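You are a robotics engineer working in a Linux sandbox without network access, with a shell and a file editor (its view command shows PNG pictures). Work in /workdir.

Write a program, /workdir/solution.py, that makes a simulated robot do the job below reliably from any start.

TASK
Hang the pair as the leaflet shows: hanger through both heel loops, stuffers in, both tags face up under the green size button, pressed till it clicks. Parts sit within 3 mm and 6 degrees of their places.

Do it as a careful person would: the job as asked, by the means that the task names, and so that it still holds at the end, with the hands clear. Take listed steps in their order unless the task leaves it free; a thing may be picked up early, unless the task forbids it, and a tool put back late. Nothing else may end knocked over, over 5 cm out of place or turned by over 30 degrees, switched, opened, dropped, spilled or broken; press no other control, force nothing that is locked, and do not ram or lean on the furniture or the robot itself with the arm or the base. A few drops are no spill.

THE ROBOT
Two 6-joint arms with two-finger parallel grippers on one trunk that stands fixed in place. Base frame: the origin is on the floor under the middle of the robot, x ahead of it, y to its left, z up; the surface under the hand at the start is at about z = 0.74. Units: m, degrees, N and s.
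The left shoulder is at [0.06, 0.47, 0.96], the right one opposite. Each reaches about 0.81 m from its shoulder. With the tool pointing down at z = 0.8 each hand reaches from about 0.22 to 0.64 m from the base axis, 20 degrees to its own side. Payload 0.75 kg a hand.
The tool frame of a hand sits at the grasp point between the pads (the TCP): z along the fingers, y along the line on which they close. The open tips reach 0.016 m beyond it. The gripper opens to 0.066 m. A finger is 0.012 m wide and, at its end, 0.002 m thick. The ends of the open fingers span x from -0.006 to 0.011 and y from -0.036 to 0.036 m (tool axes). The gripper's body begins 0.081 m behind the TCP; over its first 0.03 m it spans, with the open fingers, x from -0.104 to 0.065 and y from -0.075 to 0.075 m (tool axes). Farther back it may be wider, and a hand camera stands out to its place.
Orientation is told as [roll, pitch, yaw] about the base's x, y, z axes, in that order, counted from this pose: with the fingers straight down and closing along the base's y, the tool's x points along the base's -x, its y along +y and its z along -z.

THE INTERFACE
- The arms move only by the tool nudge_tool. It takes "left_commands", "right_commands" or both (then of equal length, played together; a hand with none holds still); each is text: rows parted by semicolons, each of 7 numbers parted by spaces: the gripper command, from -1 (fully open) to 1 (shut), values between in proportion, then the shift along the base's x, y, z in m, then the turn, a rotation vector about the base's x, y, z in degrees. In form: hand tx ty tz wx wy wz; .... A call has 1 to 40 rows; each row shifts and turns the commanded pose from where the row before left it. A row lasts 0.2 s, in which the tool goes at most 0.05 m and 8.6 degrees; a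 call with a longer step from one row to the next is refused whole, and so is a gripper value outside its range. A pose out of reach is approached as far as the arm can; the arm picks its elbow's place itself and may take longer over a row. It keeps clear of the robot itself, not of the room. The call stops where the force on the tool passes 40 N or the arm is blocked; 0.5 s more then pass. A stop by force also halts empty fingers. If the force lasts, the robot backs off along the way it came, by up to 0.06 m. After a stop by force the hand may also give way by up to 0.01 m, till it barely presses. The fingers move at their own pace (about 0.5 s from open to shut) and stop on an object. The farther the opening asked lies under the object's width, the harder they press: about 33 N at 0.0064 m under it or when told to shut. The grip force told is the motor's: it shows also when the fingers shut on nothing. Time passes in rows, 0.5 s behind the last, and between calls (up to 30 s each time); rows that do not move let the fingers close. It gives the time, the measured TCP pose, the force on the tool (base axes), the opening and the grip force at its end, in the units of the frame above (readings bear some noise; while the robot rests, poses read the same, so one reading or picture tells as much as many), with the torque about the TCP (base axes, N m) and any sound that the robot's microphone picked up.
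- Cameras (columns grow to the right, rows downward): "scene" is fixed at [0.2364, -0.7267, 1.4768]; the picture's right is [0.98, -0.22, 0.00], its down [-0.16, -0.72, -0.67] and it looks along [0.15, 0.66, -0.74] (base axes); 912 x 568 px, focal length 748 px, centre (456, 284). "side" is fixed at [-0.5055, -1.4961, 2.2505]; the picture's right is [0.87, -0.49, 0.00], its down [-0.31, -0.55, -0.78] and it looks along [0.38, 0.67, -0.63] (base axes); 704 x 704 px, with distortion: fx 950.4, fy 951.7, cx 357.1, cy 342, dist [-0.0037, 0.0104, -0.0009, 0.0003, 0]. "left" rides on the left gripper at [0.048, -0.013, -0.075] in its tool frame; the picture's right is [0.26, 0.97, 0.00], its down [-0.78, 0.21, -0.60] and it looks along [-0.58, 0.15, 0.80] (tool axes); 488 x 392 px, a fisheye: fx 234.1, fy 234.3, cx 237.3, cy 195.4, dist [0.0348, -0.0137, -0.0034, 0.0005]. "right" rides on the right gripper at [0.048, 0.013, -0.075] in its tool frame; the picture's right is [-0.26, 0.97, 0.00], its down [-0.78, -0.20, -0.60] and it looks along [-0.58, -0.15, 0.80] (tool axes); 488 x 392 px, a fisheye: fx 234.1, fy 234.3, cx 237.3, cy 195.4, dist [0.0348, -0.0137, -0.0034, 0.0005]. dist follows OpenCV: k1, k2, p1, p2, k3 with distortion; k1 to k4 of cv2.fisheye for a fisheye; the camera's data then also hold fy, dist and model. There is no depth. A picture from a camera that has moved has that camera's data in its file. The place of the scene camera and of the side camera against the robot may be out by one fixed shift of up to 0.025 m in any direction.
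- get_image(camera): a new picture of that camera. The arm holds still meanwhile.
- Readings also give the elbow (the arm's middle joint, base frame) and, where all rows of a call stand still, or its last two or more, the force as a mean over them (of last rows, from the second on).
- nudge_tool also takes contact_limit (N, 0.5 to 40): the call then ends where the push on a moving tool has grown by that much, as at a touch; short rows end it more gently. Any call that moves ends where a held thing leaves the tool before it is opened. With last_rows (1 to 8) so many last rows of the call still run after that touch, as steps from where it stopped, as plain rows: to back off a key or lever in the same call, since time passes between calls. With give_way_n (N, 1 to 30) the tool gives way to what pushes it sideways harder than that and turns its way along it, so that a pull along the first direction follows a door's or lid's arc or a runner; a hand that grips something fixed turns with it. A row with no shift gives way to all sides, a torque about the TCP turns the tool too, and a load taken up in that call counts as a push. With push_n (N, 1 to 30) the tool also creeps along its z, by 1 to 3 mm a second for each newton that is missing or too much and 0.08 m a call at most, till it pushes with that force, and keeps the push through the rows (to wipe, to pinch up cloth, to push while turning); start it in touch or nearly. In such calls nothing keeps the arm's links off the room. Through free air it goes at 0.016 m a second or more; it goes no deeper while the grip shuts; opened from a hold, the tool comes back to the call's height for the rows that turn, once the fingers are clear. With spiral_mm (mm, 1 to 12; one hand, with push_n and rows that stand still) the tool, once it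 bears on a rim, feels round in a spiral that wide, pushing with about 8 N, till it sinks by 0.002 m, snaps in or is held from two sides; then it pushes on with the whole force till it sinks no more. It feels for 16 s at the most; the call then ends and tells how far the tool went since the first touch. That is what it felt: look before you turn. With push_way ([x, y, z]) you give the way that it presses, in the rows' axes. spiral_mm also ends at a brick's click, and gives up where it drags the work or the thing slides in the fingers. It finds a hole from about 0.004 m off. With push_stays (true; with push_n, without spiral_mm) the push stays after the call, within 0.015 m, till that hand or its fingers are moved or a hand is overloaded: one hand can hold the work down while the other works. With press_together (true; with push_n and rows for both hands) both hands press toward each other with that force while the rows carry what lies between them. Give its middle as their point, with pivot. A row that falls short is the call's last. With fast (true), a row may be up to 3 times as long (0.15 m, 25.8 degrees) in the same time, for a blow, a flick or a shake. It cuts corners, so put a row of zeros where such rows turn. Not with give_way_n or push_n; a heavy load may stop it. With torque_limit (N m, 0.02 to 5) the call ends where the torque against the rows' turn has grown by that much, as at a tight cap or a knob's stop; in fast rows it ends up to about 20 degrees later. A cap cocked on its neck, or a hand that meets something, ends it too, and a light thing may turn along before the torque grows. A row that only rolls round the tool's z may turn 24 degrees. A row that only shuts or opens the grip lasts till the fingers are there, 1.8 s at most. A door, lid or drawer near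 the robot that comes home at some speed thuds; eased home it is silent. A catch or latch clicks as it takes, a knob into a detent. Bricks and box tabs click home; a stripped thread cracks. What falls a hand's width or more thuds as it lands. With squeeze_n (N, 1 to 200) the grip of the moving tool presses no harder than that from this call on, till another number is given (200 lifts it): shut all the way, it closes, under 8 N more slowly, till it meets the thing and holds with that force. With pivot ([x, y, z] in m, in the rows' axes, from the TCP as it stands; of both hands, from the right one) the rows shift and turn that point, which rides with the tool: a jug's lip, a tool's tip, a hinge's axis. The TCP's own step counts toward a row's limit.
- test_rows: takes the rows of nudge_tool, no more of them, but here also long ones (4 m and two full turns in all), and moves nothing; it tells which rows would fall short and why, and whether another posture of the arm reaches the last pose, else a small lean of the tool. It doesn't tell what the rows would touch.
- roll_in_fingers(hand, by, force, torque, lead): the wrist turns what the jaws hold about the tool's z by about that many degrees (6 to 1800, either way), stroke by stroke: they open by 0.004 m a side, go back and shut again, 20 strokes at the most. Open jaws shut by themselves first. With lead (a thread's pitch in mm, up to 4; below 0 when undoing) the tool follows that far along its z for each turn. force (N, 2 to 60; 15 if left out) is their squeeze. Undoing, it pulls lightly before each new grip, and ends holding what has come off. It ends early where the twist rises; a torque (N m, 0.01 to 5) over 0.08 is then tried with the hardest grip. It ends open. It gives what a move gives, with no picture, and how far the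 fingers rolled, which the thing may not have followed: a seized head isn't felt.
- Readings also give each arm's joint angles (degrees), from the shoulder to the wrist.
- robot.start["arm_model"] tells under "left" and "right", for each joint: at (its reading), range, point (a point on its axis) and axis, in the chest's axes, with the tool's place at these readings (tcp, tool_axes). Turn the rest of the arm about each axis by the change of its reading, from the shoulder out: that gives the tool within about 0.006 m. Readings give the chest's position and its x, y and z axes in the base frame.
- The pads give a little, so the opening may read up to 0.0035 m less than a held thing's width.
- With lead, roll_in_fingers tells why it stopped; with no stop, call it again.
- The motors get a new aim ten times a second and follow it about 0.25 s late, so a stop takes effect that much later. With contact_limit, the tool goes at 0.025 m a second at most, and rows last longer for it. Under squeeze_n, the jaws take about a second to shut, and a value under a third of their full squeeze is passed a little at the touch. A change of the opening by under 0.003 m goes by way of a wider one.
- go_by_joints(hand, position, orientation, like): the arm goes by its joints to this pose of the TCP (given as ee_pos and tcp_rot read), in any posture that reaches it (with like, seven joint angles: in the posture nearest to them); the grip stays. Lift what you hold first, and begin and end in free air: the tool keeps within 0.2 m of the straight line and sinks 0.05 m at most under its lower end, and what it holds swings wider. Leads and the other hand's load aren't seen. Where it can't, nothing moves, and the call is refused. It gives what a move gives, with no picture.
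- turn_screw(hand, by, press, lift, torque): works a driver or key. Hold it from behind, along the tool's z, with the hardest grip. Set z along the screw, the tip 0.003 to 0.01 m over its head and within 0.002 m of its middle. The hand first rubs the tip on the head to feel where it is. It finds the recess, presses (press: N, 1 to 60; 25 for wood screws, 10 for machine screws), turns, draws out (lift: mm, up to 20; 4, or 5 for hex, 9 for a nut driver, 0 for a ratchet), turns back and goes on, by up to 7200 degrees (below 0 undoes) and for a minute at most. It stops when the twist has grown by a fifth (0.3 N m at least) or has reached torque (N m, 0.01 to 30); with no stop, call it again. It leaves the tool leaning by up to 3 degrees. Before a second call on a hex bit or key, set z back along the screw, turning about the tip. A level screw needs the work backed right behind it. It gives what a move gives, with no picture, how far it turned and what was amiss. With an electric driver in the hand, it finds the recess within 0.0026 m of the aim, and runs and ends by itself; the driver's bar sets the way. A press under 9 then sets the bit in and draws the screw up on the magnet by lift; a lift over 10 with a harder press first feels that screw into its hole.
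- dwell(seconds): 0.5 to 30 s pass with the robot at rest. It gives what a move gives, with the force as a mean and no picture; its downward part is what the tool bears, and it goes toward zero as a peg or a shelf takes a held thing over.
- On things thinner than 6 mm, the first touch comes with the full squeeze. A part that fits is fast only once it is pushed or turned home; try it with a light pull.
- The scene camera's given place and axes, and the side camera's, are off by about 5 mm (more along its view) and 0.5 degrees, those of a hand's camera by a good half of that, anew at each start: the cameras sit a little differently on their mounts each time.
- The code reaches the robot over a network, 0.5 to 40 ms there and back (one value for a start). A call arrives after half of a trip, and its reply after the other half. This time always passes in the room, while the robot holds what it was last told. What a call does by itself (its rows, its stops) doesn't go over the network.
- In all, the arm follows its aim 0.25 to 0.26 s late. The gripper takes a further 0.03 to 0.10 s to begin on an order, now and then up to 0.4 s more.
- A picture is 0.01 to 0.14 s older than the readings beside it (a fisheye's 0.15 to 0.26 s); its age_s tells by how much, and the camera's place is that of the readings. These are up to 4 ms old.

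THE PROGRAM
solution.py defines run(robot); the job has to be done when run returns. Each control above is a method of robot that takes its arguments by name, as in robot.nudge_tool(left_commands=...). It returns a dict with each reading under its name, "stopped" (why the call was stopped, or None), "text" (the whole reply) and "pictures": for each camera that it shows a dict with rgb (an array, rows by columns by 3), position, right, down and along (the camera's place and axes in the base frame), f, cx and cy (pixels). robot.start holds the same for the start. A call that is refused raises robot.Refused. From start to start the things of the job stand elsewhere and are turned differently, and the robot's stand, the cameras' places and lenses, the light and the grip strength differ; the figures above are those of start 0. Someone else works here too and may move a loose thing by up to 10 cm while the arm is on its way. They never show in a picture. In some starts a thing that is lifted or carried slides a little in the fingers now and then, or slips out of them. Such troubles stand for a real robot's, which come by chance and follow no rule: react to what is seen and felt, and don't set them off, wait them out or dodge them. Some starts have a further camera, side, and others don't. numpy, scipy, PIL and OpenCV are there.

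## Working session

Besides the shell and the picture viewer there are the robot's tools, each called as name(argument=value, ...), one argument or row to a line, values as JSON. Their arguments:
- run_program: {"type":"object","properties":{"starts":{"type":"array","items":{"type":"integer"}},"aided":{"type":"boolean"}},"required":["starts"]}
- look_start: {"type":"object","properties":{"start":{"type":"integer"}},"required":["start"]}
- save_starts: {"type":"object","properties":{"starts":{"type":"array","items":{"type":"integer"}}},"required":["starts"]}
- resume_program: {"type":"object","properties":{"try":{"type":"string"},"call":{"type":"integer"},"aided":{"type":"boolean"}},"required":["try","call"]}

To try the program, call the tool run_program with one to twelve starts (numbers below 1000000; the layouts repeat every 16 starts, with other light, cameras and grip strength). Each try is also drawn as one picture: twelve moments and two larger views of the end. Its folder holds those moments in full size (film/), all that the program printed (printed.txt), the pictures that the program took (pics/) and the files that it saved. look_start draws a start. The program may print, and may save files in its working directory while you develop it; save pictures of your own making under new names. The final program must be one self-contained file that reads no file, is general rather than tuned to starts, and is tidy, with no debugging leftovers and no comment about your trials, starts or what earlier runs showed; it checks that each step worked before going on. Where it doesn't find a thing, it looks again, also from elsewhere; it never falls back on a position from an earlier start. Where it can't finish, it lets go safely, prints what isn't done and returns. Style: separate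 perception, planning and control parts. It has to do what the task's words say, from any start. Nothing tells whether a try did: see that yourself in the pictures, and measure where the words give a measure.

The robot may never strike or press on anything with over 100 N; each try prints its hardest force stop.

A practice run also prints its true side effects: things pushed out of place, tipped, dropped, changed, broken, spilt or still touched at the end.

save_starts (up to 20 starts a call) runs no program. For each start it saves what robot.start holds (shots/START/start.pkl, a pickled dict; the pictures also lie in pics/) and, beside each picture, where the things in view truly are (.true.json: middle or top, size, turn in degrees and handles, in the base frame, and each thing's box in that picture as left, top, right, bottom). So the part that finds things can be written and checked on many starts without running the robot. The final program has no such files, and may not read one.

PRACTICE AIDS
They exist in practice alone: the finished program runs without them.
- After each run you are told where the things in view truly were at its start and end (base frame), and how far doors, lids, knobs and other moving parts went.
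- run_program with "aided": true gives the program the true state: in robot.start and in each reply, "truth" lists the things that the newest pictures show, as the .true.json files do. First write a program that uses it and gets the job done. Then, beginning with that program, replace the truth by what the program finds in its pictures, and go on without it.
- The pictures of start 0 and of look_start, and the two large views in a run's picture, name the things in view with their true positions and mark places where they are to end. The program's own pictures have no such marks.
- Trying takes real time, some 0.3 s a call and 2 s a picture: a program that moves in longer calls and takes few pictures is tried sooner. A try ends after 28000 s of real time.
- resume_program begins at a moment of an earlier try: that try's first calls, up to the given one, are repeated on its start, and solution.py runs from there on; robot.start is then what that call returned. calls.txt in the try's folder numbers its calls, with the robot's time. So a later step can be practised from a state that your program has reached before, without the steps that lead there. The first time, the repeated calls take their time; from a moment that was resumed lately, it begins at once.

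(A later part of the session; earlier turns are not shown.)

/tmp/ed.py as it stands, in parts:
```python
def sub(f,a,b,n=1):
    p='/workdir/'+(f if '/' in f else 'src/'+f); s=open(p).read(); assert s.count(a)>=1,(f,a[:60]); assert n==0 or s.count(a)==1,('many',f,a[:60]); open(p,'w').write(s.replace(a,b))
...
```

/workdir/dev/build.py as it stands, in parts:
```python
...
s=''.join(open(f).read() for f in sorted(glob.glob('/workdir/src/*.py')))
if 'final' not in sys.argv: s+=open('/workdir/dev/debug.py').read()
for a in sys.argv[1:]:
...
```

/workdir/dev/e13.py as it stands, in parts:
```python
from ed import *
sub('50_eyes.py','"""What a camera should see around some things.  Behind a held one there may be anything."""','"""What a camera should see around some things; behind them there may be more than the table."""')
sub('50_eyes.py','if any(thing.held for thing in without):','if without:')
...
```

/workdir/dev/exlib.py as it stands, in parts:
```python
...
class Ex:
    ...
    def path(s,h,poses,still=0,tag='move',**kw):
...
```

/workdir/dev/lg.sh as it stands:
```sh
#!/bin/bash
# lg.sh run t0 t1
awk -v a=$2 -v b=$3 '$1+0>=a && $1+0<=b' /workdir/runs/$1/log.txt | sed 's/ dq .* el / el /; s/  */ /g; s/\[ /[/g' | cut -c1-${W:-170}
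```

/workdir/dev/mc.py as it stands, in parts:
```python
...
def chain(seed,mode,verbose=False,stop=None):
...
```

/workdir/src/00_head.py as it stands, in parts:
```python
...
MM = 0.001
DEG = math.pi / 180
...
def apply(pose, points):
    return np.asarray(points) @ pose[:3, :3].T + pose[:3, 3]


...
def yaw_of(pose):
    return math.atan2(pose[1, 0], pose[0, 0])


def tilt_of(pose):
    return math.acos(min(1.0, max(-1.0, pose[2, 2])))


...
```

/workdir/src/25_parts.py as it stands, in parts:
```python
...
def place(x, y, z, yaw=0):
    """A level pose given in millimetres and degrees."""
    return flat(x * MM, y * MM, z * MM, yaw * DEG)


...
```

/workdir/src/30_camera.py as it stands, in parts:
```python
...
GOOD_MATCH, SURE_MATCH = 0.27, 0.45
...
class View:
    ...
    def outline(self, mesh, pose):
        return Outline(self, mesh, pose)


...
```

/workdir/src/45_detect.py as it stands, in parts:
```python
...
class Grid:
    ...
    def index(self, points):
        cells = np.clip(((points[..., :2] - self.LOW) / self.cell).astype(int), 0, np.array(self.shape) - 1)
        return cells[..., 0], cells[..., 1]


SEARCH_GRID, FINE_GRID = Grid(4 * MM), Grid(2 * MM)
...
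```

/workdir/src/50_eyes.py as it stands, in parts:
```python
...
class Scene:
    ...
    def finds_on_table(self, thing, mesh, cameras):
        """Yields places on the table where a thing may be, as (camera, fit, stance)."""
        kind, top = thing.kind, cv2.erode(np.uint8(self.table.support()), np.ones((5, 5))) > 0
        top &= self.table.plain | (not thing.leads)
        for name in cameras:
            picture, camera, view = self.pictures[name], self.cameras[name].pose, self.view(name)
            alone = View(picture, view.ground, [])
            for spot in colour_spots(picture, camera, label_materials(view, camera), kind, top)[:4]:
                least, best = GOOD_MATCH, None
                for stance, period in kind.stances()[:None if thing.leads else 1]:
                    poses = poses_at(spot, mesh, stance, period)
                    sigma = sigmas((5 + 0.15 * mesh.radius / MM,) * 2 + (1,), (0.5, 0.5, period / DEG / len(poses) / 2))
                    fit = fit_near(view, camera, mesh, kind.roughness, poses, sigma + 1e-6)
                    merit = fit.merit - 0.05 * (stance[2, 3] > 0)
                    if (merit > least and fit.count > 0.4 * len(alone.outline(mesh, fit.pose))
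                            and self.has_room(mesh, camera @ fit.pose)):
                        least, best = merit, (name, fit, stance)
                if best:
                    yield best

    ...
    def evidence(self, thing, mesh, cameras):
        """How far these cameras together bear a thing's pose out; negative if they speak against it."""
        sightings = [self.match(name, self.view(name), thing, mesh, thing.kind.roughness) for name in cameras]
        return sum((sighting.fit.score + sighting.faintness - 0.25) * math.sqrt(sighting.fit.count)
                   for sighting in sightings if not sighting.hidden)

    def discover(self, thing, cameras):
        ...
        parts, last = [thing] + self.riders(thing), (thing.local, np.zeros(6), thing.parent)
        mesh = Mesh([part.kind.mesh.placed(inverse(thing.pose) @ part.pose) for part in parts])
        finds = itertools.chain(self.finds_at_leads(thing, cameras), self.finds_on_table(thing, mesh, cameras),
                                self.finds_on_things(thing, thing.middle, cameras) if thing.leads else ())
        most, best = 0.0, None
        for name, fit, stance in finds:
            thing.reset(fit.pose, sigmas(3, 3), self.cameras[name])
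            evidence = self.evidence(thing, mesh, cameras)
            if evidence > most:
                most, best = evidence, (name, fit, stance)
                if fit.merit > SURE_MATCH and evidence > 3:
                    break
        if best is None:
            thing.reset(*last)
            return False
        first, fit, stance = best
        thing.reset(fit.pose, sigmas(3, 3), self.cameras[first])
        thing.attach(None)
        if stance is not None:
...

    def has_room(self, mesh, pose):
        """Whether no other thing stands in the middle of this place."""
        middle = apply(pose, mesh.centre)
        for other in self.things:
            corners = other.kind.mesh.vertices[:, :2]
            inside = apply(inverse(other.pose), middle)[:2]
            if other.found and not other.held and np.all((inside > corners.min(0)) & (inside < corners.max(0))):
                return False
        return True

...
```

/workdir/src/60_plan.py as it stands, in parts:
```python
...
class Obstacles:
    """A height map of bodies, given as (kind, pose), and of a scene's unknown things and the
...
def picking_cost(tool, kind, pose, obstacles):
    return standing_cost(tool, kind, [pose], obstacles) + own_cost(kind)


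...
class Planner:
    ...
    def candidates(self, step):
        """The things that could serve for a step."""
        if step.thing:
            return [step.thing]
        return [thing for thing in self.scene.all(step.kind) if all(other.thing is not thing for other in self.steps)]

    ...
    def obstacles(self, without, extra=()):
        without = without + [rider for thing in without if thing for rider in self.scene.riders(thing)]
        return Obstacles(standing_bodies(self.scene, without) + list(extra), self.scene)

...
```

```bash
cd /workdir && W=210 dev/lg.sh 032_start52 399 470 | head -70; grep -n "stuffer" runs/032_start52/log.txt | head -12 | cut -c1-200; ls runs/032_start52 | head; grep -i "stuffer" runs/032_start52/printed.txt | head
```

```text
 401.2 mv r n6 55.2mm err [1. 0.4 1.5] [0.2 -0.2 -0.1] el 86 F [2.5, 1.0, -1.6]
 401.2 pic 89 call 217 right 0.2s han:0.54/152/2 jig:0.45/41/1 lef:0.44/260/2 stu:0.63/101/2 *rig:0.48/260/3
 401.2 PLACED right shoe 0.9 mm 0.2 0.2 deg [-0.46 0.28 -0.33]
 401.2 pic 90 call 218 scene 0.3s res:0.54/182/1 lef:0.58/228/1 jig:0.69/250/1 rig:0.54/125/2 han:0.66/160/0 stu:0.43/54/1 kra:0.47/78/0 bar:0.62/97/0 stu:0.59/60/0 gre:0.55/23/0
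 401.2 CARRY stuffer right final tip [0. 0. 52.] lean 10b roll 0 cost 0.7 from [261. -27. 740.] -19 to [448. -105. 763.] 1 call 218
 413.4 mv r n34 256.9mm err [0.4 1.4 0.3] [0.2 -0.3 0.1] el 85 F [2.4, 6.6, -1.0]
 413.4 pic 91 call 221 right 0.2s res:0.35/181/2 jig:0.52/148/1 bar:0.64/212/1 kra:0.60/182/0 *stu:0.21/92/8!
 413.4 pic 92 call 222 scene 0.2s res:0.56/182/1 lef:0.32/27/0 jig:0.41/39/0 stu:0.42/54/1 kra:0.48/78/0 bar:0.61/97/0 stu:-0.17/11/0! gre:0.48/23/0
 415.9 mv r n4 22.1mm err [0.8 0.3 -0.3] [-0.1 -0.2 0. ] el 87 F [2.9, 8.7, -0.4]
 415.9 pic 93 call 224 right 0.2s res:0.43/190/2 jig:0.53/107/1 bar:0.69/228/1 kra:0.62/188/0 *stu:0.15/107/22!!
 415.9 pic 94 call 225 scene 0.2s res:0.55/183/1 lef:0.16/18/0! jig:0.17/21/0! stu:0.43/54/1 kra:0.49/78/0 bar:0.61/97/0 stu:-0.16/13/0! gre:0.52/23/0
 415.9 pic 95 call 226 right 0.1s res:0.44/189/6 jig:0.51/106/5 bar:0.66/228/6 kra:0.61/188/3
 415.9 pic 96 call 227 scene 0.2s res:0.56/183/1 lef:0.16/18/0! jig:0.20/18/0! kra:0.49/78/0 bar:0.61/97/0 stu:0.57/14/0 gre:0.51/24/0
 415.9 pic 97 call 228 side 0.3s res:0.32/48/0 rig:0.49/260/2 lef:0.57/230/2 jig:0.61/260/1 han:0.64/164/0 stu:0.35/68/0 bar:0.57/98/0 kra:0.48/67/0 gre:0.44/37/0 yel:0.50/20/0 red:0.41/19/0
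 415.9 discover stuffer ['right', 'scene', 'side'] True [249. -18. 749.] -3 tilt 21
 415.9 SETBACK stuffer : the hand's camera does not make out the stuffer
 421.6 mv r n5 40.0mm err [0.4 1.2 0.9] [0.3 -0.1 -0.1] el 84 F [0.9, 0.4, -1.5]
 421.6 pic 98 call 230 scene 0.2s res:0.55/183/1 lef:0.56/87/1 jig:0.64/89/0 stu:0.48/60/0 kra:0.48/78/0 bar:0.61/97/0 gre:0.51/24/0
 421.6 CARRY stuffer right final tip [0. 0. 52.] lean 15c roll 0 cost 0.8 from [249. -18. 749.] -3 to [448. -105. 763.] 1 call 230
 432.8 mv r n32 18.7mm err [-0.1 -0.5 -0.1] [0.1 -0. -0.2] el 94 F [2.0, 4.0, -0.5]
 432.8 pic 99 call 233 right 0.3s res:0.55/78/2 jig:0.69/99/0 han:0.45/28/0 lef:0.49/260/2 rig:0.40/31/0 bar:0.67/112/2 kra:0.57/174/2 *stu:0.18/111/7!
 432.8 pic 100 call 234 scene 0.3s res:0.55/184/1 lef:0.61/120/1 jig:0.69/164/1 han:0.71/30/0 stu:0.43/59/0 kra:0.47/78/0 bar:0.59/97/0 stu:0.46/16/0 gre:0.53/24/0
 435.3 mv r n4 20.2mm err [-0. -0.2 1.2] [0.3 -0. -0.1] el 95 F [-1.5, -0.7, -1.3]
 435.3 pic 101 call 236 right 0.2s res:0.64/118/1 jig:0.68/92/0 han:0.40/39/0 lef:0.50/260/0 rig:0.41/35/1 bar:0.69/106/2 kra:0.56/178/2 *stu:0.13/126/13!!
 435.3 pic 102 call 237 scene 0.3s res:0.53/184/1 lef:0.61/108/0 jig:0.67/135/0 stu:0.43/59/0 kra:0.47/78/0 bar:0.58/98/0 stu:0.49/20/0 gre:0.52/24/0
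 435.3 pic 103 call 238 right 0.1s res:0.62/118/2 jig:0.67/91/0 han:0.42/38/0 lef:0.49/260/1 rig:0.47/39/0 bar:0.69/105/1 kra:0.56/177/1
 435.3 pic 104 call 239 scene 0.2s res:0.55/184/1 lef:0.61/109/0 jig:0.65/139/0 kra:0.47/77/0 bar:0.58/98/0 stu:0.48/20/0 gre:0.53/24/0
 435.3 pic 105 call 240 side 0.3s res:0.28/52/0 rig:0.47/260/2 lef:0.58/231/1 jig:0.64/260/1 han:0.64/164/0 stu:0.36/68/0 bar:0.55/82/0 gre:0.44/37/0 yel:0.50/20/0 red:0.41/19/0
 435.3 discover stuffer ['right', 'scene', 'side'] True [263. -30. 740.] 104 tilt 0
 435.3 SETBACK stuffer : the hand's camera does not make out the stuffer
 441.8 mv r n5 40.0mm err [0.3 0.7 -0.9] [0.1 0.1 0. ] el 92 F [-0.6, 0.9, -3.7]
 441.8 pic 106 call 242 scene 0.2s res:0.56/184/1 lef:0.63/139/0 jig:0.70/197/1 rig:-0.24/5/0! han:0.70/68/1 stu:0.49/57/0 kra:0.47/78/0 bar:0.59/98/0 stu:0.50/27/0 gre:0.52/24/0
 441.8 CARRY stuffer right final tip [0. 0. 52.] lean 15c roll 0 cost 0.8 from [422. -299. 740.] 17 to [448. -105. 763.] 1 call 242
 450.1 mv r n14 307.0mm err [0.6 1.1 -0.5] [0. -0.2 -0.2] el 118 F [2.2, 2.2, -1.6]
 450.1 pic 107 call 245 right 0.2s rig:0.52/260/0 jig:0.54/84/1 han:0.61/54/1 lef:0.64/86/1 *stu:0.57/115/0
 452.4 mv r n5 30.2mm err [-0.1 0.4 -0. ] [-0.1 0.3 -0.2] el 119 F [1.9, 2.3, -2.0]
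 452.4 pic 108 call 247 right 0.2s rig:0.48/228/1 jig:0.55/56/1 han:0.49/35/1 lef:0.35/36/0 *stu:0.61/143/0
 452.4 steered [-0.06 0.43 -0.32] [-0.14 0.34 -0.44]
 455.4 mv r n4 19.7mm err [-0.4 -0.2 -0.3] [0.1 0.2 0.2] el 120 F [2.7, 2.8, -2.8]
 455.4 pic 109 call 250 right 0.1s rig:0.48/157/1 jig:0.65/38/0 han:-0.21/7/0! lef:0.22/30/1! *stu:0.58/167/1
 455.4 steered [-0.46 0. 0.06] [0.19 0.09 -0.22]
 457.1 shut 12 gap 29.7 10.2
 457.1 pic 110 call 252 right 0.1s *stu:0.58/138/1 rig:0.47/144/1 jig:0.57/37/0 han:0.48/19/2 lef:0.20/29/1!
 457.1 in hand [-0.15 -0.07 -0.21] [0.36 -0.17 -0.68] gap 29.7
 459.1 mv r n3 25.0mm err [1.6 -0. 0.4] [0.1 -0.4 0.1] el 119 F [7.1, 3.0, -2.5]
 459.1 pic 111 call 254 right 0.1s *stu:0.63/136/0 rig:0.50/256/1 jig:0.55/64/2 han:0.48/41/1 lef:0.55/59/0
 459.1 in hand [-0.28 -0.03 -0.06] [0.4 0.02 -0.88] gap 29.7
 463.3 TEXT TESTDROP row 13 of 21 at [0.4518, -0.1206, 0.9366] []
 464.1 mv r n18 207.5mm err [1.2 -9.7 29.4] [0.2 0.1 1.4] el 73 F [8.7, 10.5, 2.4]
 464.1 BRINGFAIL the right arm was stopped: TESTDROP row 13 of 21 at [0.4518, -0.1206, 0.9366]
 466.4 shut 12 gap 0.0 20.1
 466.4 SETBACK stuffer : the stuffer has slipped
 466.4 UNLOAD stuffer
 467.4 shut 12 gap 0.0 20.2
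5:   0.0   discover stuffer ['scene', 'side', 'left', 'right'] True [257. -24. 740.] -8 tilt 0
6:   0.0   discover stuffer ['scene', 'side', 'left', 'right'] True [ 419. -298.  740.] 13 tilt 0
289: 401.2 CARRY stuffer right final tip [ 0.  0. 52.] lean 10b roll 0 cost 0.7 from [261. -27. 740.] -19 to [ 448. -105.  763.] 1 call 218
299: 415.9   discover stuffer ['right', 'scene', 'side'] True [249. -18. 749.] -3 tilt 21
300: 415.9 SETBACK stuffer : the hand's camera does not make out the stuffer
303: 421.6 CARRY stuffer right final tip [ 0.  0. 52.] lean 15c roll 0 cost 0.8 from [249. -18. 749.] -3 to [ 448. -105.  763.] 1 call 230
313: 435.3   discover stuffer ['right', 'scene', 'side'] True [263. -30. 740.] 104 tilt 0
314: 435.3 SETBACK stuffer : the hand's camera does not make out the stuffer
317: 441.8 CARRY stuffer right final tip [ 0.  0. 52.] lean 15c roll 0 cost 0.8 from [ 422. -299.  740.] 17 to [ 448. -105.  763.] 1 call 242
336: 466.4 SETBACK stuffer : the stuffer has slipped
337: 466.4 UNLOAD stuffer
343: 473.3   discover stuffer ['right', 'scene', 'side'] True [ 427. -129.  834.] -2 tilt 106
calls.txt
film
film.png
log.txt
pics
printed.txt
solution.py
st
Not done: stuffer, kraft tag, barcode tag, green button
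```

```bash
cd /workdir && cp -r src bak/src_0400 && cat dev/ed.py dev/pl.py dev/mc.py dev/rum.py; cat /tmp/mc_push.txt /tmp/mc_drop.txt | cut -c1-220
```

```text
def sub(f,a,b,n=1):
    p='/workdir/'+(f if '/' in f else 'src/'+f); s=open(p).read(); assert s.count(a)>=1,(f,a[:60]); assert n==0 or s.count(a)==1,('many',f,a[:60]); open(p,'w').write(s.replace(a,b))
def between(f,a,b,new):
    p='/workdir/'+(f if '/' in f else 'src/'+f); s=open(p).read(); assert s.count(a)==1,(f,a,s.count(a)); i=s.index(a); j=s.index(b,i+1) if b else len(s); open(p,'w').write(s[:i]+new+s[j:])
# pl.py RUN PIC name [flip] : next carries for a thing, chained
from cmp import *
run,i,name=sys.argv[1],int(sys.argv[2]),sys.argv[3].replace('_',' ')
sc=restore(run,i)[0] if run!='rum' else loadscene(pickle.load(open('/tmp/rum.pkl','rb')))
steps=leaflet_steps(); pl=Planner(sc,steps); pl.take_stock()
t=[t for t in sc.things if t.name==name and pl.is_loose(t)][0]
if len(sys.argv)>4: t.reset(t.pose@t.kind.reversal(),np.zeros(6))
step=[s for s in steps if s.kind is t.kind and s.thing is None][0]
for k in range(5):
    t0=time.time()
    c=pl.next_carry(step,[t]) if step.base is None or step.base.thing else pl.put_aside(t)
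    if c is None: print('none',time.time()-t0); break
    T=c.grasp.pose; P=c.thing.pose
    print(c.thing.name,c.tool.hand,'final' if c.goal.base else 'aside','tip',np.round(apply(T,FINGERTIP)/MM),'w',c.grasp.width/MM,'lean pick %.0f put %.0f'%(180-tilt_of(P@T)/DEG,180-tilt_of(c.goal.pose@T)/DEG),'cost %.1f'%c.cost,'from',np.round(c.thing.middle/MM),'%.0f'%(tilt_of(P)/DEG),'to',np.round(c.goal.pose[:3,3]/MM),'%.0f'%(tilt_of(c.goal.pose)/DEG),'%.1fs'%(time.time()-t0))
    if c.goal.base: break
    c.thing.reset(c.goal.pose,np.zeros(6))
# mc.py MODE SEED0 N : planner chains under a random push or drop (MODE none|push|drop)
from cmp import *
import re
BASE={}
for d in sorted(glob.glob('/workdir/runs/02[489]_*')+glob.glob('/workdir/runs/03[12]_*')):
    L=open(d+'/log.txt').read() if os.path.exists(d+'/log.txt') else ''
    if 'CARRY' in L:
        p=re.findall(r'pic (\d+)',L[:L.index('CARRY')]); n=int(d.split('start')[1]); BASE.setdefault(n%16,[]).append((os.path.basename(d),int(p[-1])))
def free(pl,t,pose):
    pts=apply(pose,t.kind.hull)
    return pl.obstacles([t]).room(pts+MM*UP*0.5)>=2*MM and pl.scene.table.support()[SEARCH_GRID.index(pts)].all() and pts[:,0].min()>0.19
def chain(seed,mode,verbose=False,stop=None):
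    rng=np.random.default_rng(seed); lay=seed%16; run,i=BASE[lay][rng.integers(len(BASE[lay]))]
    sc=restore(run,i)[0]; steps=leaflet_steps(); pl=Planner(sc,steps)
    when=rng.choice([0,1,1,1,2,2,2,3,3,4,5,6,7,8,9]); log=[]; n=0; worst=0; event=''
    for k in range(30):
        pl.take_stock(); step=next((s for s in steps if s.thing is None),None)
        if step is None: return 'ok',n,worst,event,log
        if stop==k: return sc,pl,step
        c=pl.next_carry(step,pl.candidates(step))
        if c is None: return 'DEAD %s k=%d'%(step.kind.name,k),n,worst,event,log
        t=c.thing
        line='%s %s %s %.1f %s %.0f -> %s %.0f'%(t.name,c.tool.hand[0],'final' if c.goal.base else 'aside',c.cost,np.round(t.pose[:2,3]/MM),yaw_of(t.pose)/DEG,np.round(c.goal.pose[:2,3]/MM),yaw_of(c.goal.pose)/DEG)
        if k>=when and not event and mode!='none' and t.kind not in TAGS and (mode=='drop' or t.kind is not HANGER):
            for _ in range(200):
                if mode=='push': a=rng.uniform(0,7); new=shifted(t.pose,rng.uniform(.05,.1)*np.array([np.cos(a),np.sin(a),0]))
                else:
                    s=rng.uniform(); mid=(1-s)*t.middle+s*apply(c.goal.pose,t.kind.mesh.centre)+rng.normal(0,.03,3)
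                    new=flat(*mid[:2],TABLE_Z,yaw_of(t.pose)+s*wrap(yaw_of(c.goal.pose)-yaw_of(t.pose))+rng.normal(0,.3))@flat(*-t.kind.mesh.centre[:2])
                if free(pl,t,new):
                    t.reset(new,np.zeros(6)); event='%s %s k=%d to %s %.0f'%(mode,t.name,k,np.round(new[:2,3]/MM),yaw_of(new)/DEG); break
            if event: log.append('  * '+event); continue
        log.append('  '+line); n+=1; worst=max(worst,c.cost)
        t.reset(c.goal.local,np.zeros(6),c.goal.base)
    return 'LOOP',n,worst,event,log
if __name__=='__main__':
    mode=sys.argv[1]; seeds=range(int(sys.argv[2]),int(sys.argv[2])+int(sys.argv[3])) if sys.argv[2].isdigit() else map(int,sys.argv[2].split(',')[1:])
    for seed in seeds:
        t0=time.process_time(); r=chain(seed,mode)
        print(mode,seed,'L%d'%(seed%16),r[0],'n',r[1],'worst %.0f'%r[2],r[3],'%.0fs'%(time.process_time()-t0),flush=True)
        if r[0]!='ok' or os.environ.get('V'): print('\n'.join(r[4][:14]),flush=True)
# rum.py RUN LASTPIC name PIC... : rediscover a thing with these pictures
from cmp import *
run,name=sys.argv[1],sys.argv[2]; ids=list(map(int,sys.argv[3:]))
sc,d,pic=restore(run,ids[-1]); cams=[]
for i in ids:
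    s2,d2,p2=restore(run,i); sc.pictures[d2['camera']]=p2; cams.append(d2['camera'])
t=[t for t in sc.things if t.name==name.replace('_',' ')]; t=[x for x in t if not x.found] or t; t=t[0]
print('last',np.round(t.middle/MM)); t.may_have_toppled=True; t.found=False; t.leads=[(None,shifted(t.pose,(0,0,.3)))]
old=Scene.evidence
def ev(s,th,m,c):
    e=old(s,th,m,c); print('   cand',np.round(th.middle/MM),'yaw %.0f tilt %.0f ev %.1f  t %.1f'%(yaw_of(th.pose)/DEG,tilt_of(th.pose)/DEG,e,time.time()-t0)); return e
Scene.evidence=ev
t0=time.time(); r=sc.discover(t,cams); print(r,np.round(t.middle/MM),'yaw %.0f tilt %.0f'%(yaw_of(t.pose)/DEG,tilt_of(t.pose)/DEG),'%.1fs'%(time.time()-t0))
T=d['truth']; T=T['things'] if isinstance(T,dict) else T
print([(np.round(np.array(x['centre'])/MM),x['yaw']+90) for x in T or [] if x['name']==NAME[t.name]])
ims=[]
for c in cams:
    p=sc.pictures[c]; px=p.project(apply(inverse(sc.cameras[c].pose),t.middle[None]))[0]; r=130 if c in HANDS else 90; s=500/(2*r)
    im=overlay(sc,c,s); im=np.pad(im,((500,500),(500,500),(0,0))); x,y=np.clip(px*s,-200,np.array(im.shape[1::-1])-800).astype(int)+500; ims.append(im[y-250:y+250,x-250:x+250])
cv2.imwrite('/workdir/v/o.png',np.hstack(ims)[...,::-1]); pickle.dump(sc,open('/tmp/rum.pkl','wb'))
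push 0 L0 ok n 10 worst 6 push right shoe k=4 to [ 394. -166.] -23 64s
push 1 L1 ok n 8 worst 6 push stuffer k=3 to [ 315. -152.] 117 22s
push 2 L2 ok n 11 worst 17 push left shoe k=1 to [ 701. -329.] -166 47s
push 3 L3 ok n 10 worst 5 push right shoe k=1 to [467. -72.] -80 64s
push 4 L4 ok n 10 worst 8 push green button k=9 to [ 323. -317.] -0 68s
drop 1000 L8 ok n 9 worst 4 drop right shoe k=3 to [ 238. -151.] -26 41s
drop 1001 L9 ok n 10 worst 9 drop stuffer k=4 to [ 514. -436.] 55 64s
drop 1002 L10 ok n 8 worst 9 drop right shoe k=2 to [ 453. -145.] -51 29s
drop 1003 L11 ok n 11 worst 9 drop right shoe k=1 to [ 516. -173.] 111 76s
drop 1004 L12 ok n 10 worst 7 drop hanger k=0 to [345. -40.] -47 37s
drop 1005 L13 DEAD left shoe k=2 n 1 worst 4 drop left shoe k=1 to [ 618. -215.] 107 21s
  hanger l final 4.3 [419. 243.] -19 -> [426. -98.] 0
  * drop left shoe k=1 to [ 618. -215.] 107
```

```bash
cd /workdir && cat src/70_control.py; sed -n 1,136p src/00_head.py
```

```text
# ======================================================================================
# Control: the arms
# ======================================================================================

class Setback(Exception):
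    """A move did not turn out as planned; the job looks again and tries anew."""


class Surprise(Setback):
    """Things do not lie as the plan took them to."""


class Slip(Setback):
    """A held part is no longer where it should be in the fingers."""


@dataclass
class Focus:
    """What counts in a move: a spot in the tool frame, and turns as they show this far from it."""
    spot: np.ndarray
    size: float = 36 * MM

    def weights(self, pose):
        """Turns a twist of the tool at this pose into the errors that count; height counts less."""
        return np.r_[1, 1, 0.55, [self.size] * 3][:, None] * lever(pose[:3, :3] @ self.spot)


ON_FINGERTIPS = Focus(FINGERTIP)


class Arm:
    """Moves one arm.  Its joints sag and stick: each follows only while its command leads it by
    more than a dead band, whose edges are modelled and then trimmed by the readings.  At rest
    the command lies in the middle of the band, where the joint does not creep."""

    GIVE = np.array([0.35, 0.165, 0.12, 0.6, 0.6, 0.6]) * DEG
    STICKING = np.array([0.13, 0.55, 0.36, 0.08, 0.12, 0.08]) * DEG
    STICKING_BY_LOAD = np.array([0, 0.07, 0, 0, 0, 0]) * DEG
    LEARNING = np.array([0.15, 0.45, 0.3, 0.15, 0.15, 0.15])
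    SCATTER = np.array([0.03, 0.1, 0.15, 0.03, 0.03, 0.03]) * DEG
    WIGGLE = np.array([0, 0.7, 0, 0, 0, 0]) * DEG
    OUT_OF_STEP = 0.6 * DEG

    def __init__(self, robot, scene, hand):
        self.robot, self.scene, self.hand, self.tool = robot, scene, hand, scene.tools[hand]
        self.command, self.trim = self.readings.copy(), np.zeros((2, 6))
        self.posture = list(robot.start[hand + "_joint angles"])
        self.grip, self.held_gap = -1.0, 0.0

    @property
    def readings(self):
        return self.tool.joints.readings

    def _command_for(self, readings, way):
        """At the edge of the band for joints that move this way, in its middle for those that rest."""
        torques = self.tool.linkage.weight_torques(readings)
        sticking = self.STICKING + self.STICKING_BY_LOAD * np.abs(torques)
        low, high = self.trim + (-sticking, sticking)
        return readings - self.GIVE * torques + (high + low) / 2 + way * (high - low) / 2

    def _call(self, control, **arguments):
        """Makes a call and takes in its readings.  Returns what went wrong, or None."""
        try:
            reply = control(**arguments)
        except self.robot.Refused as refusal:
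            return str(refusal)
        self.scene.listen(reply["text"])
        self.posture = list(reply[self.hand + "_joint angles"])
        for hand, tool in self.scene.tools.items():
            tool.read(read_pose(reply, hand))
            tool.gap = reply[hand + "_finger_gap"]
        return reply["stopped"]

    def hold_still(self):
        """Commands the present pose outright, as the robot changes its command at stops and limits."""
        command = self._command_for(self.readings, 0)
        pose = self.tool.linkage.forward(command)
        angles = Rotation.from_matrix(pose[:3, :3] @ TOOL_DOWN).as_euler("xyz", degrees=True)
        if not self._call(self.robot.go_by_joints, hand=self.hand, position=pose[:3, 3].tolist(),
                          orientation=angles.tolist(), like=self.posture):
            self.command = command

    def _send(self, commands, **options):
        """Sends joint commands as rows of tool motion."""
        rows, pose = [], self.tool.linkage.forward(self.command)
        for command in commands:
            twist = twist_between(pose, self.tool.linkage.forward(command))
            pose = twisted(pose, twist)
            parts = max(1, math.ceil(max(np.linalg.norm(twist[:3]) / 0.048, np.linalg.norm(twist[3:]) / (8.4 * DEG))))
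            numbers = np.r_[self.grip, twist[:3] / parts, twist[3:] / parts / DEG]
            rows += [" ".join("%.6f" % number for number in numbers)] * parts
        self.command = commands[-1]
        for first in range(0, len(rows), 40):
            text = "; ".join(rows[first:first + 40])
            trouble = self._call(self.robot.nudge_tool, **{self.hand + "_commands": text}, **options)
            if trouble:
                self.command = self.readings
                self.hold_still()
                raise Setback("the %s arm was stopped: %s" % (self.hand, trouble))

    def follow(self, path, learn=True):
        """Leads the joints along a path of readings.  Learning is for moves in free air."""
        aim, way, commands = self.readings, np.zeros(6), []
        for target in path:
            step = target - aim
            moves = np.abs(step) > np.where(step * way > 0, 0, 0.02 * DEG)
            way = np.where(moves, np.sign(step), way)
            if not commands and len(path) > 1:
                commands.append(self._command_for(aim, 0.8 * way))
            aim = np.where(moves, target, aim)
            commands.append(self._command_for(aim, way))
        # The robot passes over very small steps; a wiggle within the shoulder's band makes it take them.
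        pause = [commands[-1]] * (len(path) == 1) + [commands[-1] - self.WIGGLE * (way[1] == 0)]
        self._send(commands + pause + [self._command_for(aim, 0)])
        if learn:
            error = aim - self.readings
            share = np.where([way < 0, way > 0], 1, np.where(self.STICKING > 0.3 * DEG, 0.3 * np.abs(way), 1))
            self.trim += self.LEARNING * share * np.clip(error, -self.OUT_OF_STEP, self.OUT_OF_STEP)
            self.trim = np.clip(self.trim, -1.2 * DEG, 1.2 * DEG)
            if np.abs(error).max() > self.OUT_OF_STEP or len(path) > 12:
                self.hold_still()

    def _fine_step(self, target, focus):
        """The joint step that best reaches the target.  The shoulder and the elbow move
        inexactly, so they stay put where the others can do without them."""
        jacobian = focus.weights(self.tool.pose) @ self.tool.linkage.jacobian(self.readings)
        error = jacobian @ (target - self.readings)
        doubt = (self.SCATTER * np.linalg.norm(jacobian, axis=0)) ** 2
        options = []
        for shoulder, elbow in itertools.product((0, 1), repeat=2):
            free = np.array([1, shoulder, elbow, 1, 1, 1])
            step = np.linalg.lstsq(jacobian * free, error, rcond=1e-9)[0] * free
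            options.append((np.sum((error - jacobian @ step) ** 2) + doubt @ free, step))
        return min(options, key=lambda option: option[0])[1]

    def distance_to(self, pose, focus=ON_FINGERTIPS):
        return np.linalg.norm(focus.weights(self.tool.pose) @ twist_between(self.tool.pose, pose))

    def reach(self, pose, tolerance, focus=ON_FINGERTIPS, tries=6, learn=True):
        """Goes straight to a pose and works off what the soft joints leave.  Returns False if
        something holds the hand back."""
        if joint_room(self.tool.readings_for(pose)) < min(-9 * DEG, joint_room(self.readings) - 3 * DEG):
            raise Setback("a pose is out of the %s arm's reach" % self.hand)
        distance, stalls = self.distance_to(pose, focus), 0
        for _ in range(tries):
            if distance < tolerance or stalls == 2:
                break
            if distance > 5 * MM:
                self.follow(straight_path(self.tool, self.tool.pose, pose, 8 * MM), learn)
            else:
                self.follow([self.readings + self._fine_step(self.tool.readings_for(pose), focus)], learn)
            before, distance = distance, self.distance_to(pose, focus)
            stalls = stalls + 1 if distance > max(3 * MM, 0.5 * before) else 0
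        return stalls < 2

    def travel(self, pose):
        """Goes to a pose over whatever is in between."""
        path = free_path(self.scene, self.tool, pose)
        if path is None:
            raise Setback("the %s hand has no free path" % self.hand)
        self.follow(path)

    def rise(self, height):
        """Goes up, drawing in where the arm is at its limit."""
        readings = self.tool.readings_for(raised(self.tool.pose, height))
        top = self.tool.pose_at(np.clip(readings, JOINT_LOW - 8 * DEG, JOINT_HIGH + 6 * DEG))
        self.follow(straight_path(self.tool, self.tool.pose, top, 12 * MM))

    def push_down(self, force):
        """Bears down on the fingertips with about that force, without pushing sideways."""
        wrench = np.r_[-force * UP, np.cross(self.tool.pose[:3, :3] @ FINGERTIP, -force * UP)]
        bend = self.GIVE * (self.tool.linkage.jacobian(self.readings).T @ wrench)
        goal = self._command_for(self.readings, np.clip(bend / (0.3 * DEG), -1, 1)) + bend
        self._send([(self.command + goal) / 2, goal])

    def open_to(self, gap):
        self.grip = 1 - 2 * gap / FULL_GAP
        self._send([self.command])

    def shut(self, force):
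        self.grip = 1.0
        self._send([self.command] * 2, squeeze_n=force)

    def has_lost_its_load(self):
        return self.tool.gap < self.held_gap - max(2.5 * MM, 0.2 * self.held_gap)


"""Hang a pair of trainers on a studded hanger, as the leaflet shows.

The file has four parts: models (arm, parts), perception (edge fitting into one Gaussian
estimate of arms, cameras and things), planning (grasps, relays, paths) and control (moves,
visual servoing, the steps of the job).  Lengths are in metres and angles in radians, except
in the shapes of the parts (millimetres) and where a name or comment says degrees.
"""
import os

os.environ.setdefault("OMP_NUM_THREADS", "1")
os.environ.setdefault("OPENBLAS_NUM_THREADS", "1")

import collections
import itertools
import math
import re
from dataclasses import dataclass, field, replace

import cv2
import numpy as np
from scipy.spatial import ConvexHull
from scipy.spatial.transform import Rotation

MM = 0.001
DEG = math.pi / 180
TABLE_Z = 0.74
HANDS = ("left", "right")
UP = np.array([0.0, 0.0, 1.0])


# ======================================================================================
# Geometry
# ======================================================================================

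def rot(vector):
    """Rotation matrix of a rotation vector."""
    return cv2.Rodrigues(np.asarray(vector, float))[0]


def rotvec(matrix):
    return Rotation.from_matrix(matrix).as_rotvec()


def rot_x(a):
    c, s = math.cos(a), math.sin(a)
    return np.array([[1, 0, 0], [0, c, -s], [0, s, c]])


def rot_y(a):
    c, s = math.cos(a), math.sin(a)
    return np.array([[c, 0, s], [0, 1, 0], [-s, 0, c]])


def rot_z(a):
    c, s = math.cos(a), math.sin(a)
    return np.array([[c, -s, 0], [s, c, 0], [0, 0, 1]])


def frame(position=(0, 0, 0), rotation=None):
    pose = np.eye(4)
    pose[:3, 3] = position
    if rotation is not None:
        pose[:3, :3] = rotation
    return pose


def flat(x, y, z=0.0, yaw=0.0):
    """A level pose."""
    return frame((x, y, z), rot_z(yaw))


def inverse(pose):
    return frame(-pose[:3, :3].T @ pose[:3, 3], pose[:3, :3].T)


def apply(pose, points):
    return np.asarray(points) @ pose[:3, :3].T + pose[:3, 3]


def shifted(pose, shift):
    return frame(pose[:3, 3] + shift, pose[:3, :3])


def raised(pose, height):
    return shifted(pose, UP * height)


def twisted(pose, twist):
    """The pose shifted by twist[:3] and turned about its own origin by twist[3:]."""
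    return frame(pose[:3, 3] + twist[:3], rot(twist[3:]) @ pose[:3, :3])


def settled(pose, stance):
    """The pose tipped by the least turn, and set as high, to lie as the stance does."""
    up = pose[:3, :3] @ stance[2, :3]
    axis = np.cross(up, UP)
    tip = rot(unit(axis) * math.atan2(np.linalg.norm(axis), up[2]))
    return frame((*pose[:2, 3], stance[2, 3]), tip @ pose[:3, :3])


def twist_between(start, end):
    return np.r_[end[:3, 3] - start[:3, 3], rotvec(end[:3, :3] @ start[:3, :3].T)]


def yaw_of(pose):
    return math.atan2(pose[1, 0], pose[0, 0])


def tilt_of(pose):
    return math.acos(min(1.0, max(-1.0, pose[2, 2])))


def wrap(angle, period=2 * math.pi):
    return (angle + period / 2) % period - period / 2


def unit(vectors):
    return vectors / (np.linalg.norm(vectors, axis=-1, keepdims=True) + 1e-12)


def skew(v):
    return np.array([[0, -v[2], v[1]], [v[2], 0, -v[0]], [-v[1], v[0], 0]])


def lever(offset):
    """Maps a twist about one point to the same motion told about a point `offset` away."""
    matrix = np.eye(6)
    matrix[:3, 3:] = -skew(offset)
    return matrix


def orthonormal(matrix):
    u, _, vt = np.linalg.svd(matrix)
    return u @ vt
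```

```bash
cd /workdir/dev && python - <<'E'
from ed import *
sub('50_eyes.py','''                    if (merit > least and fit.count > 0.4 * len(alone.outline(mesh, fit.pose))
                            and self.has_room(mesh, camera @ fit.pose)):''','''                    middle = apply(camera @ fit.pose, mesh.centre)
                    if (merit > least and fit.count > 0.4 * len(alone.outline(mesh, fit.pose))
                            and top[SEARCH_GRID.index(middle)] and self.has_room(middle)):''')
sub('50_eyes.py','''    def has_room(self, mesh, pose):
        """Whether no other thing stands in the middle of this place."""
        middle = apply(pose, mesh.centre)
''','''    def has_room(self, middle):
        """Whether no thing stands over or under this point."""
''')
sub('50_eyes.py','''        """How far these cameras together bear a thing's pose out; negative if they speak against it."""''','''        """How far each of these cameras bears a thing's pose out; negative if it speaks against it."""''')
sub('50_eyes.py','''        return sum((sighting.fit.score + sighting.faintness - 0.25) * math.sqrt(sighting.fit.count)
                   for sighting in sightings if not sighting.hidden)''','''        return [(sighting.fit.score + sighting.faintness - 0.25) * math.sqrt(sighting.fit.count)
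                for sighting in sightings if not sighting.hidden]''')
sub('50_eyes.py','''            if evidence > most:
                most, best = evidence, (name, fit, stance)
                if fit.merit > SURE_MATCH and evidence > 3:''','''            if sum(evidence) > most:
                most, best = sum(evidence), (name, fit, stance)
                if fit.merit > SURE_MATCH and most > 3 and min(evidence) > 0.5:''')
sub('dev/rum.py',"ev %.1f  t %.1f'%(yaw_of(th.pose)/DEG,tilt_of(th.pose)/DEG,e,","ev %s  t %.1f'%(yaw_of(th.pose)/DEG,tilt_of(th.pose)/DEG,np.round(e,1),")
E
cat cmp.py | head -40; cat > /tmp/t1.py <<'E'
import sys; sys.path.insert(0,'/workdir/dev')
from mc import *
sc,pl,step=chain(1005,'drop',stop=2)
t=pl.candidates(step)[0]
for x in sc.things: print(x.name,np.round(x.middle/MM),round(yaw_of(x.pose)/DEG))
ob=pl.obstacles([t])
for h,tool in sc.tools.items():
    c=picking_cost(tool,t.kind,t.pose,ob); c2=picking_cost(tool,t.kind,t.pose,Obstacles([]))
    c3=picking_cost(tool,t.kind,t.pose,Obstacles([],sc))
    print(h,np.isfinite(c).sum(),c.min(),np.isfinite(c2).sum(),c2.min(),np.isfinite(c3).sum())
H=ob.layers[0]; im=cv2.applyColorMap(np.uint8(np.clip((H-0.73)/0.2,0,1)*255),cv2.COLORMAP_JET)
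p=FINE_GRID.index(apply(t.pose,t.kind.hull)); im[p]=255
cv2.imwrite('/workdir/v/o.png',cv2.resize(im[::-1,::-1],None,fx=1.5,fy=1.5))
E
python /tmp/t1.py
```

```text
from tl import *
def restore(run,i,when='after'):
    d=pickle.load(open(f'/workdir/runs/{run}/st/{i:03d}.pkl','rb')); st=d[when]
    n=int(run.split('start')[1].split('_')[0])
    base=shot(n%16); base=dict(base); P=dict(base['pictures'])
    if 'side' in st['cams'] and 'side' not in P: P['side']=P['scene']
    base['pictures']={c:P[c] for c in ['left','right']+[c for c in st['cams'] if c not in HANDS]}
    sc=Scene(base); K={k.name:k for k in [v for v in S.__dict__.values() if isinstance(v,Kind)]+OTHER_BUTTONS}
    fr=sc.belief.frames
    for f,x in zip(fr,st['frames']):
        for k,v in x.items():
            if k=='parent': f.parent=None if v is None else fr[v]
            elif k=='kind':
                if v: f.kind=K[v]
            else: setattr(f,k,v)
    sc.belief.covariance=st['cov'].copy()
    a=sc.table.bare; un=lambda b: np.unpackbits(b)[:a.size].reshape(a.shape)
    sc.table.bare=un(st['bare']).astype(bool)
    sc.table.strange=[(e,un(c)) for e,c in st['strange']] if isinstance(st['strange'],list) else [(np.array([0,0,2.]),un(st['strange']))]
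    sc.table.plain=(cv2.dilate(np.uint8(sc.table.support()), np.ones((11, 11))) > 0) & (sc.table.heights() == TABLE_Z)
    data=dict(d['data']); data['rgb']=cv2.imdecode(data['rgb'],1); pic=Picture(data); sc.pictures[d['camera']]=pic
    return sc,d,pic
def overlay(sc,cam,scale=2,things=None):
    pic=sc.pictures[cam]; im=cv2.resize(pic.rgb,None,fx=scale,fy=scale,interpolation=cv2.INTER_CUBIC)
    for t in things or sc.things:
        if not t.found: continue
        v=sc.view(cam,[t]); P=inverse(sc.cameras[cam].pose)@t.pose
        try: o=v.outline(t.kind.mesh,P)
        except Exception as e: continue
        if not len(o): continue
        o.scan(4); r,wt=o.matches(P,1.3)
        for p,w in zip((o.pixels+.5)*scale-.5,wt): cv2.circle(im,(int(p[0]*16),int(p[1]*16)),16,(255,255,0) if w>0.3 else (255,0,0),-1,cv2.LINE_AA,4)
    return im
if __name__=='__main__':
    run=sys.argv[1]
    if sys.argv[2]=='v':
        ims=[]
        for i in sys.argv[3:]:
            raw=i.endswith('r'); sc,d,pic=restore(run,int(i.rstrip('r')))
            s=2 if d['camera'] in HANDS else 1.07 if d['camera']=='scene' else 1.1
jig [384. -98. 780.] 0
rest [381. 187. 751.] -19
right shoe [ 393. -305.  782.] -2
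left shoe [ 594. -136.  782.] 107
hanger [401. -98. 819.] 0
kraft tag [369. 154. 763.] -19
barcode tag [348.  92. 763.] -19
stuffer [ 588. -323.  772.] 99
stuffer [ 381. -470.  772.] 92
green button [595. 281. 748.] 1
yellow button [514. 173. 748.] 1
red button [554. 233. 748.] 0
left 0 inf 0 inf 0
right 0 inf 476 6.90404752184272 0
```

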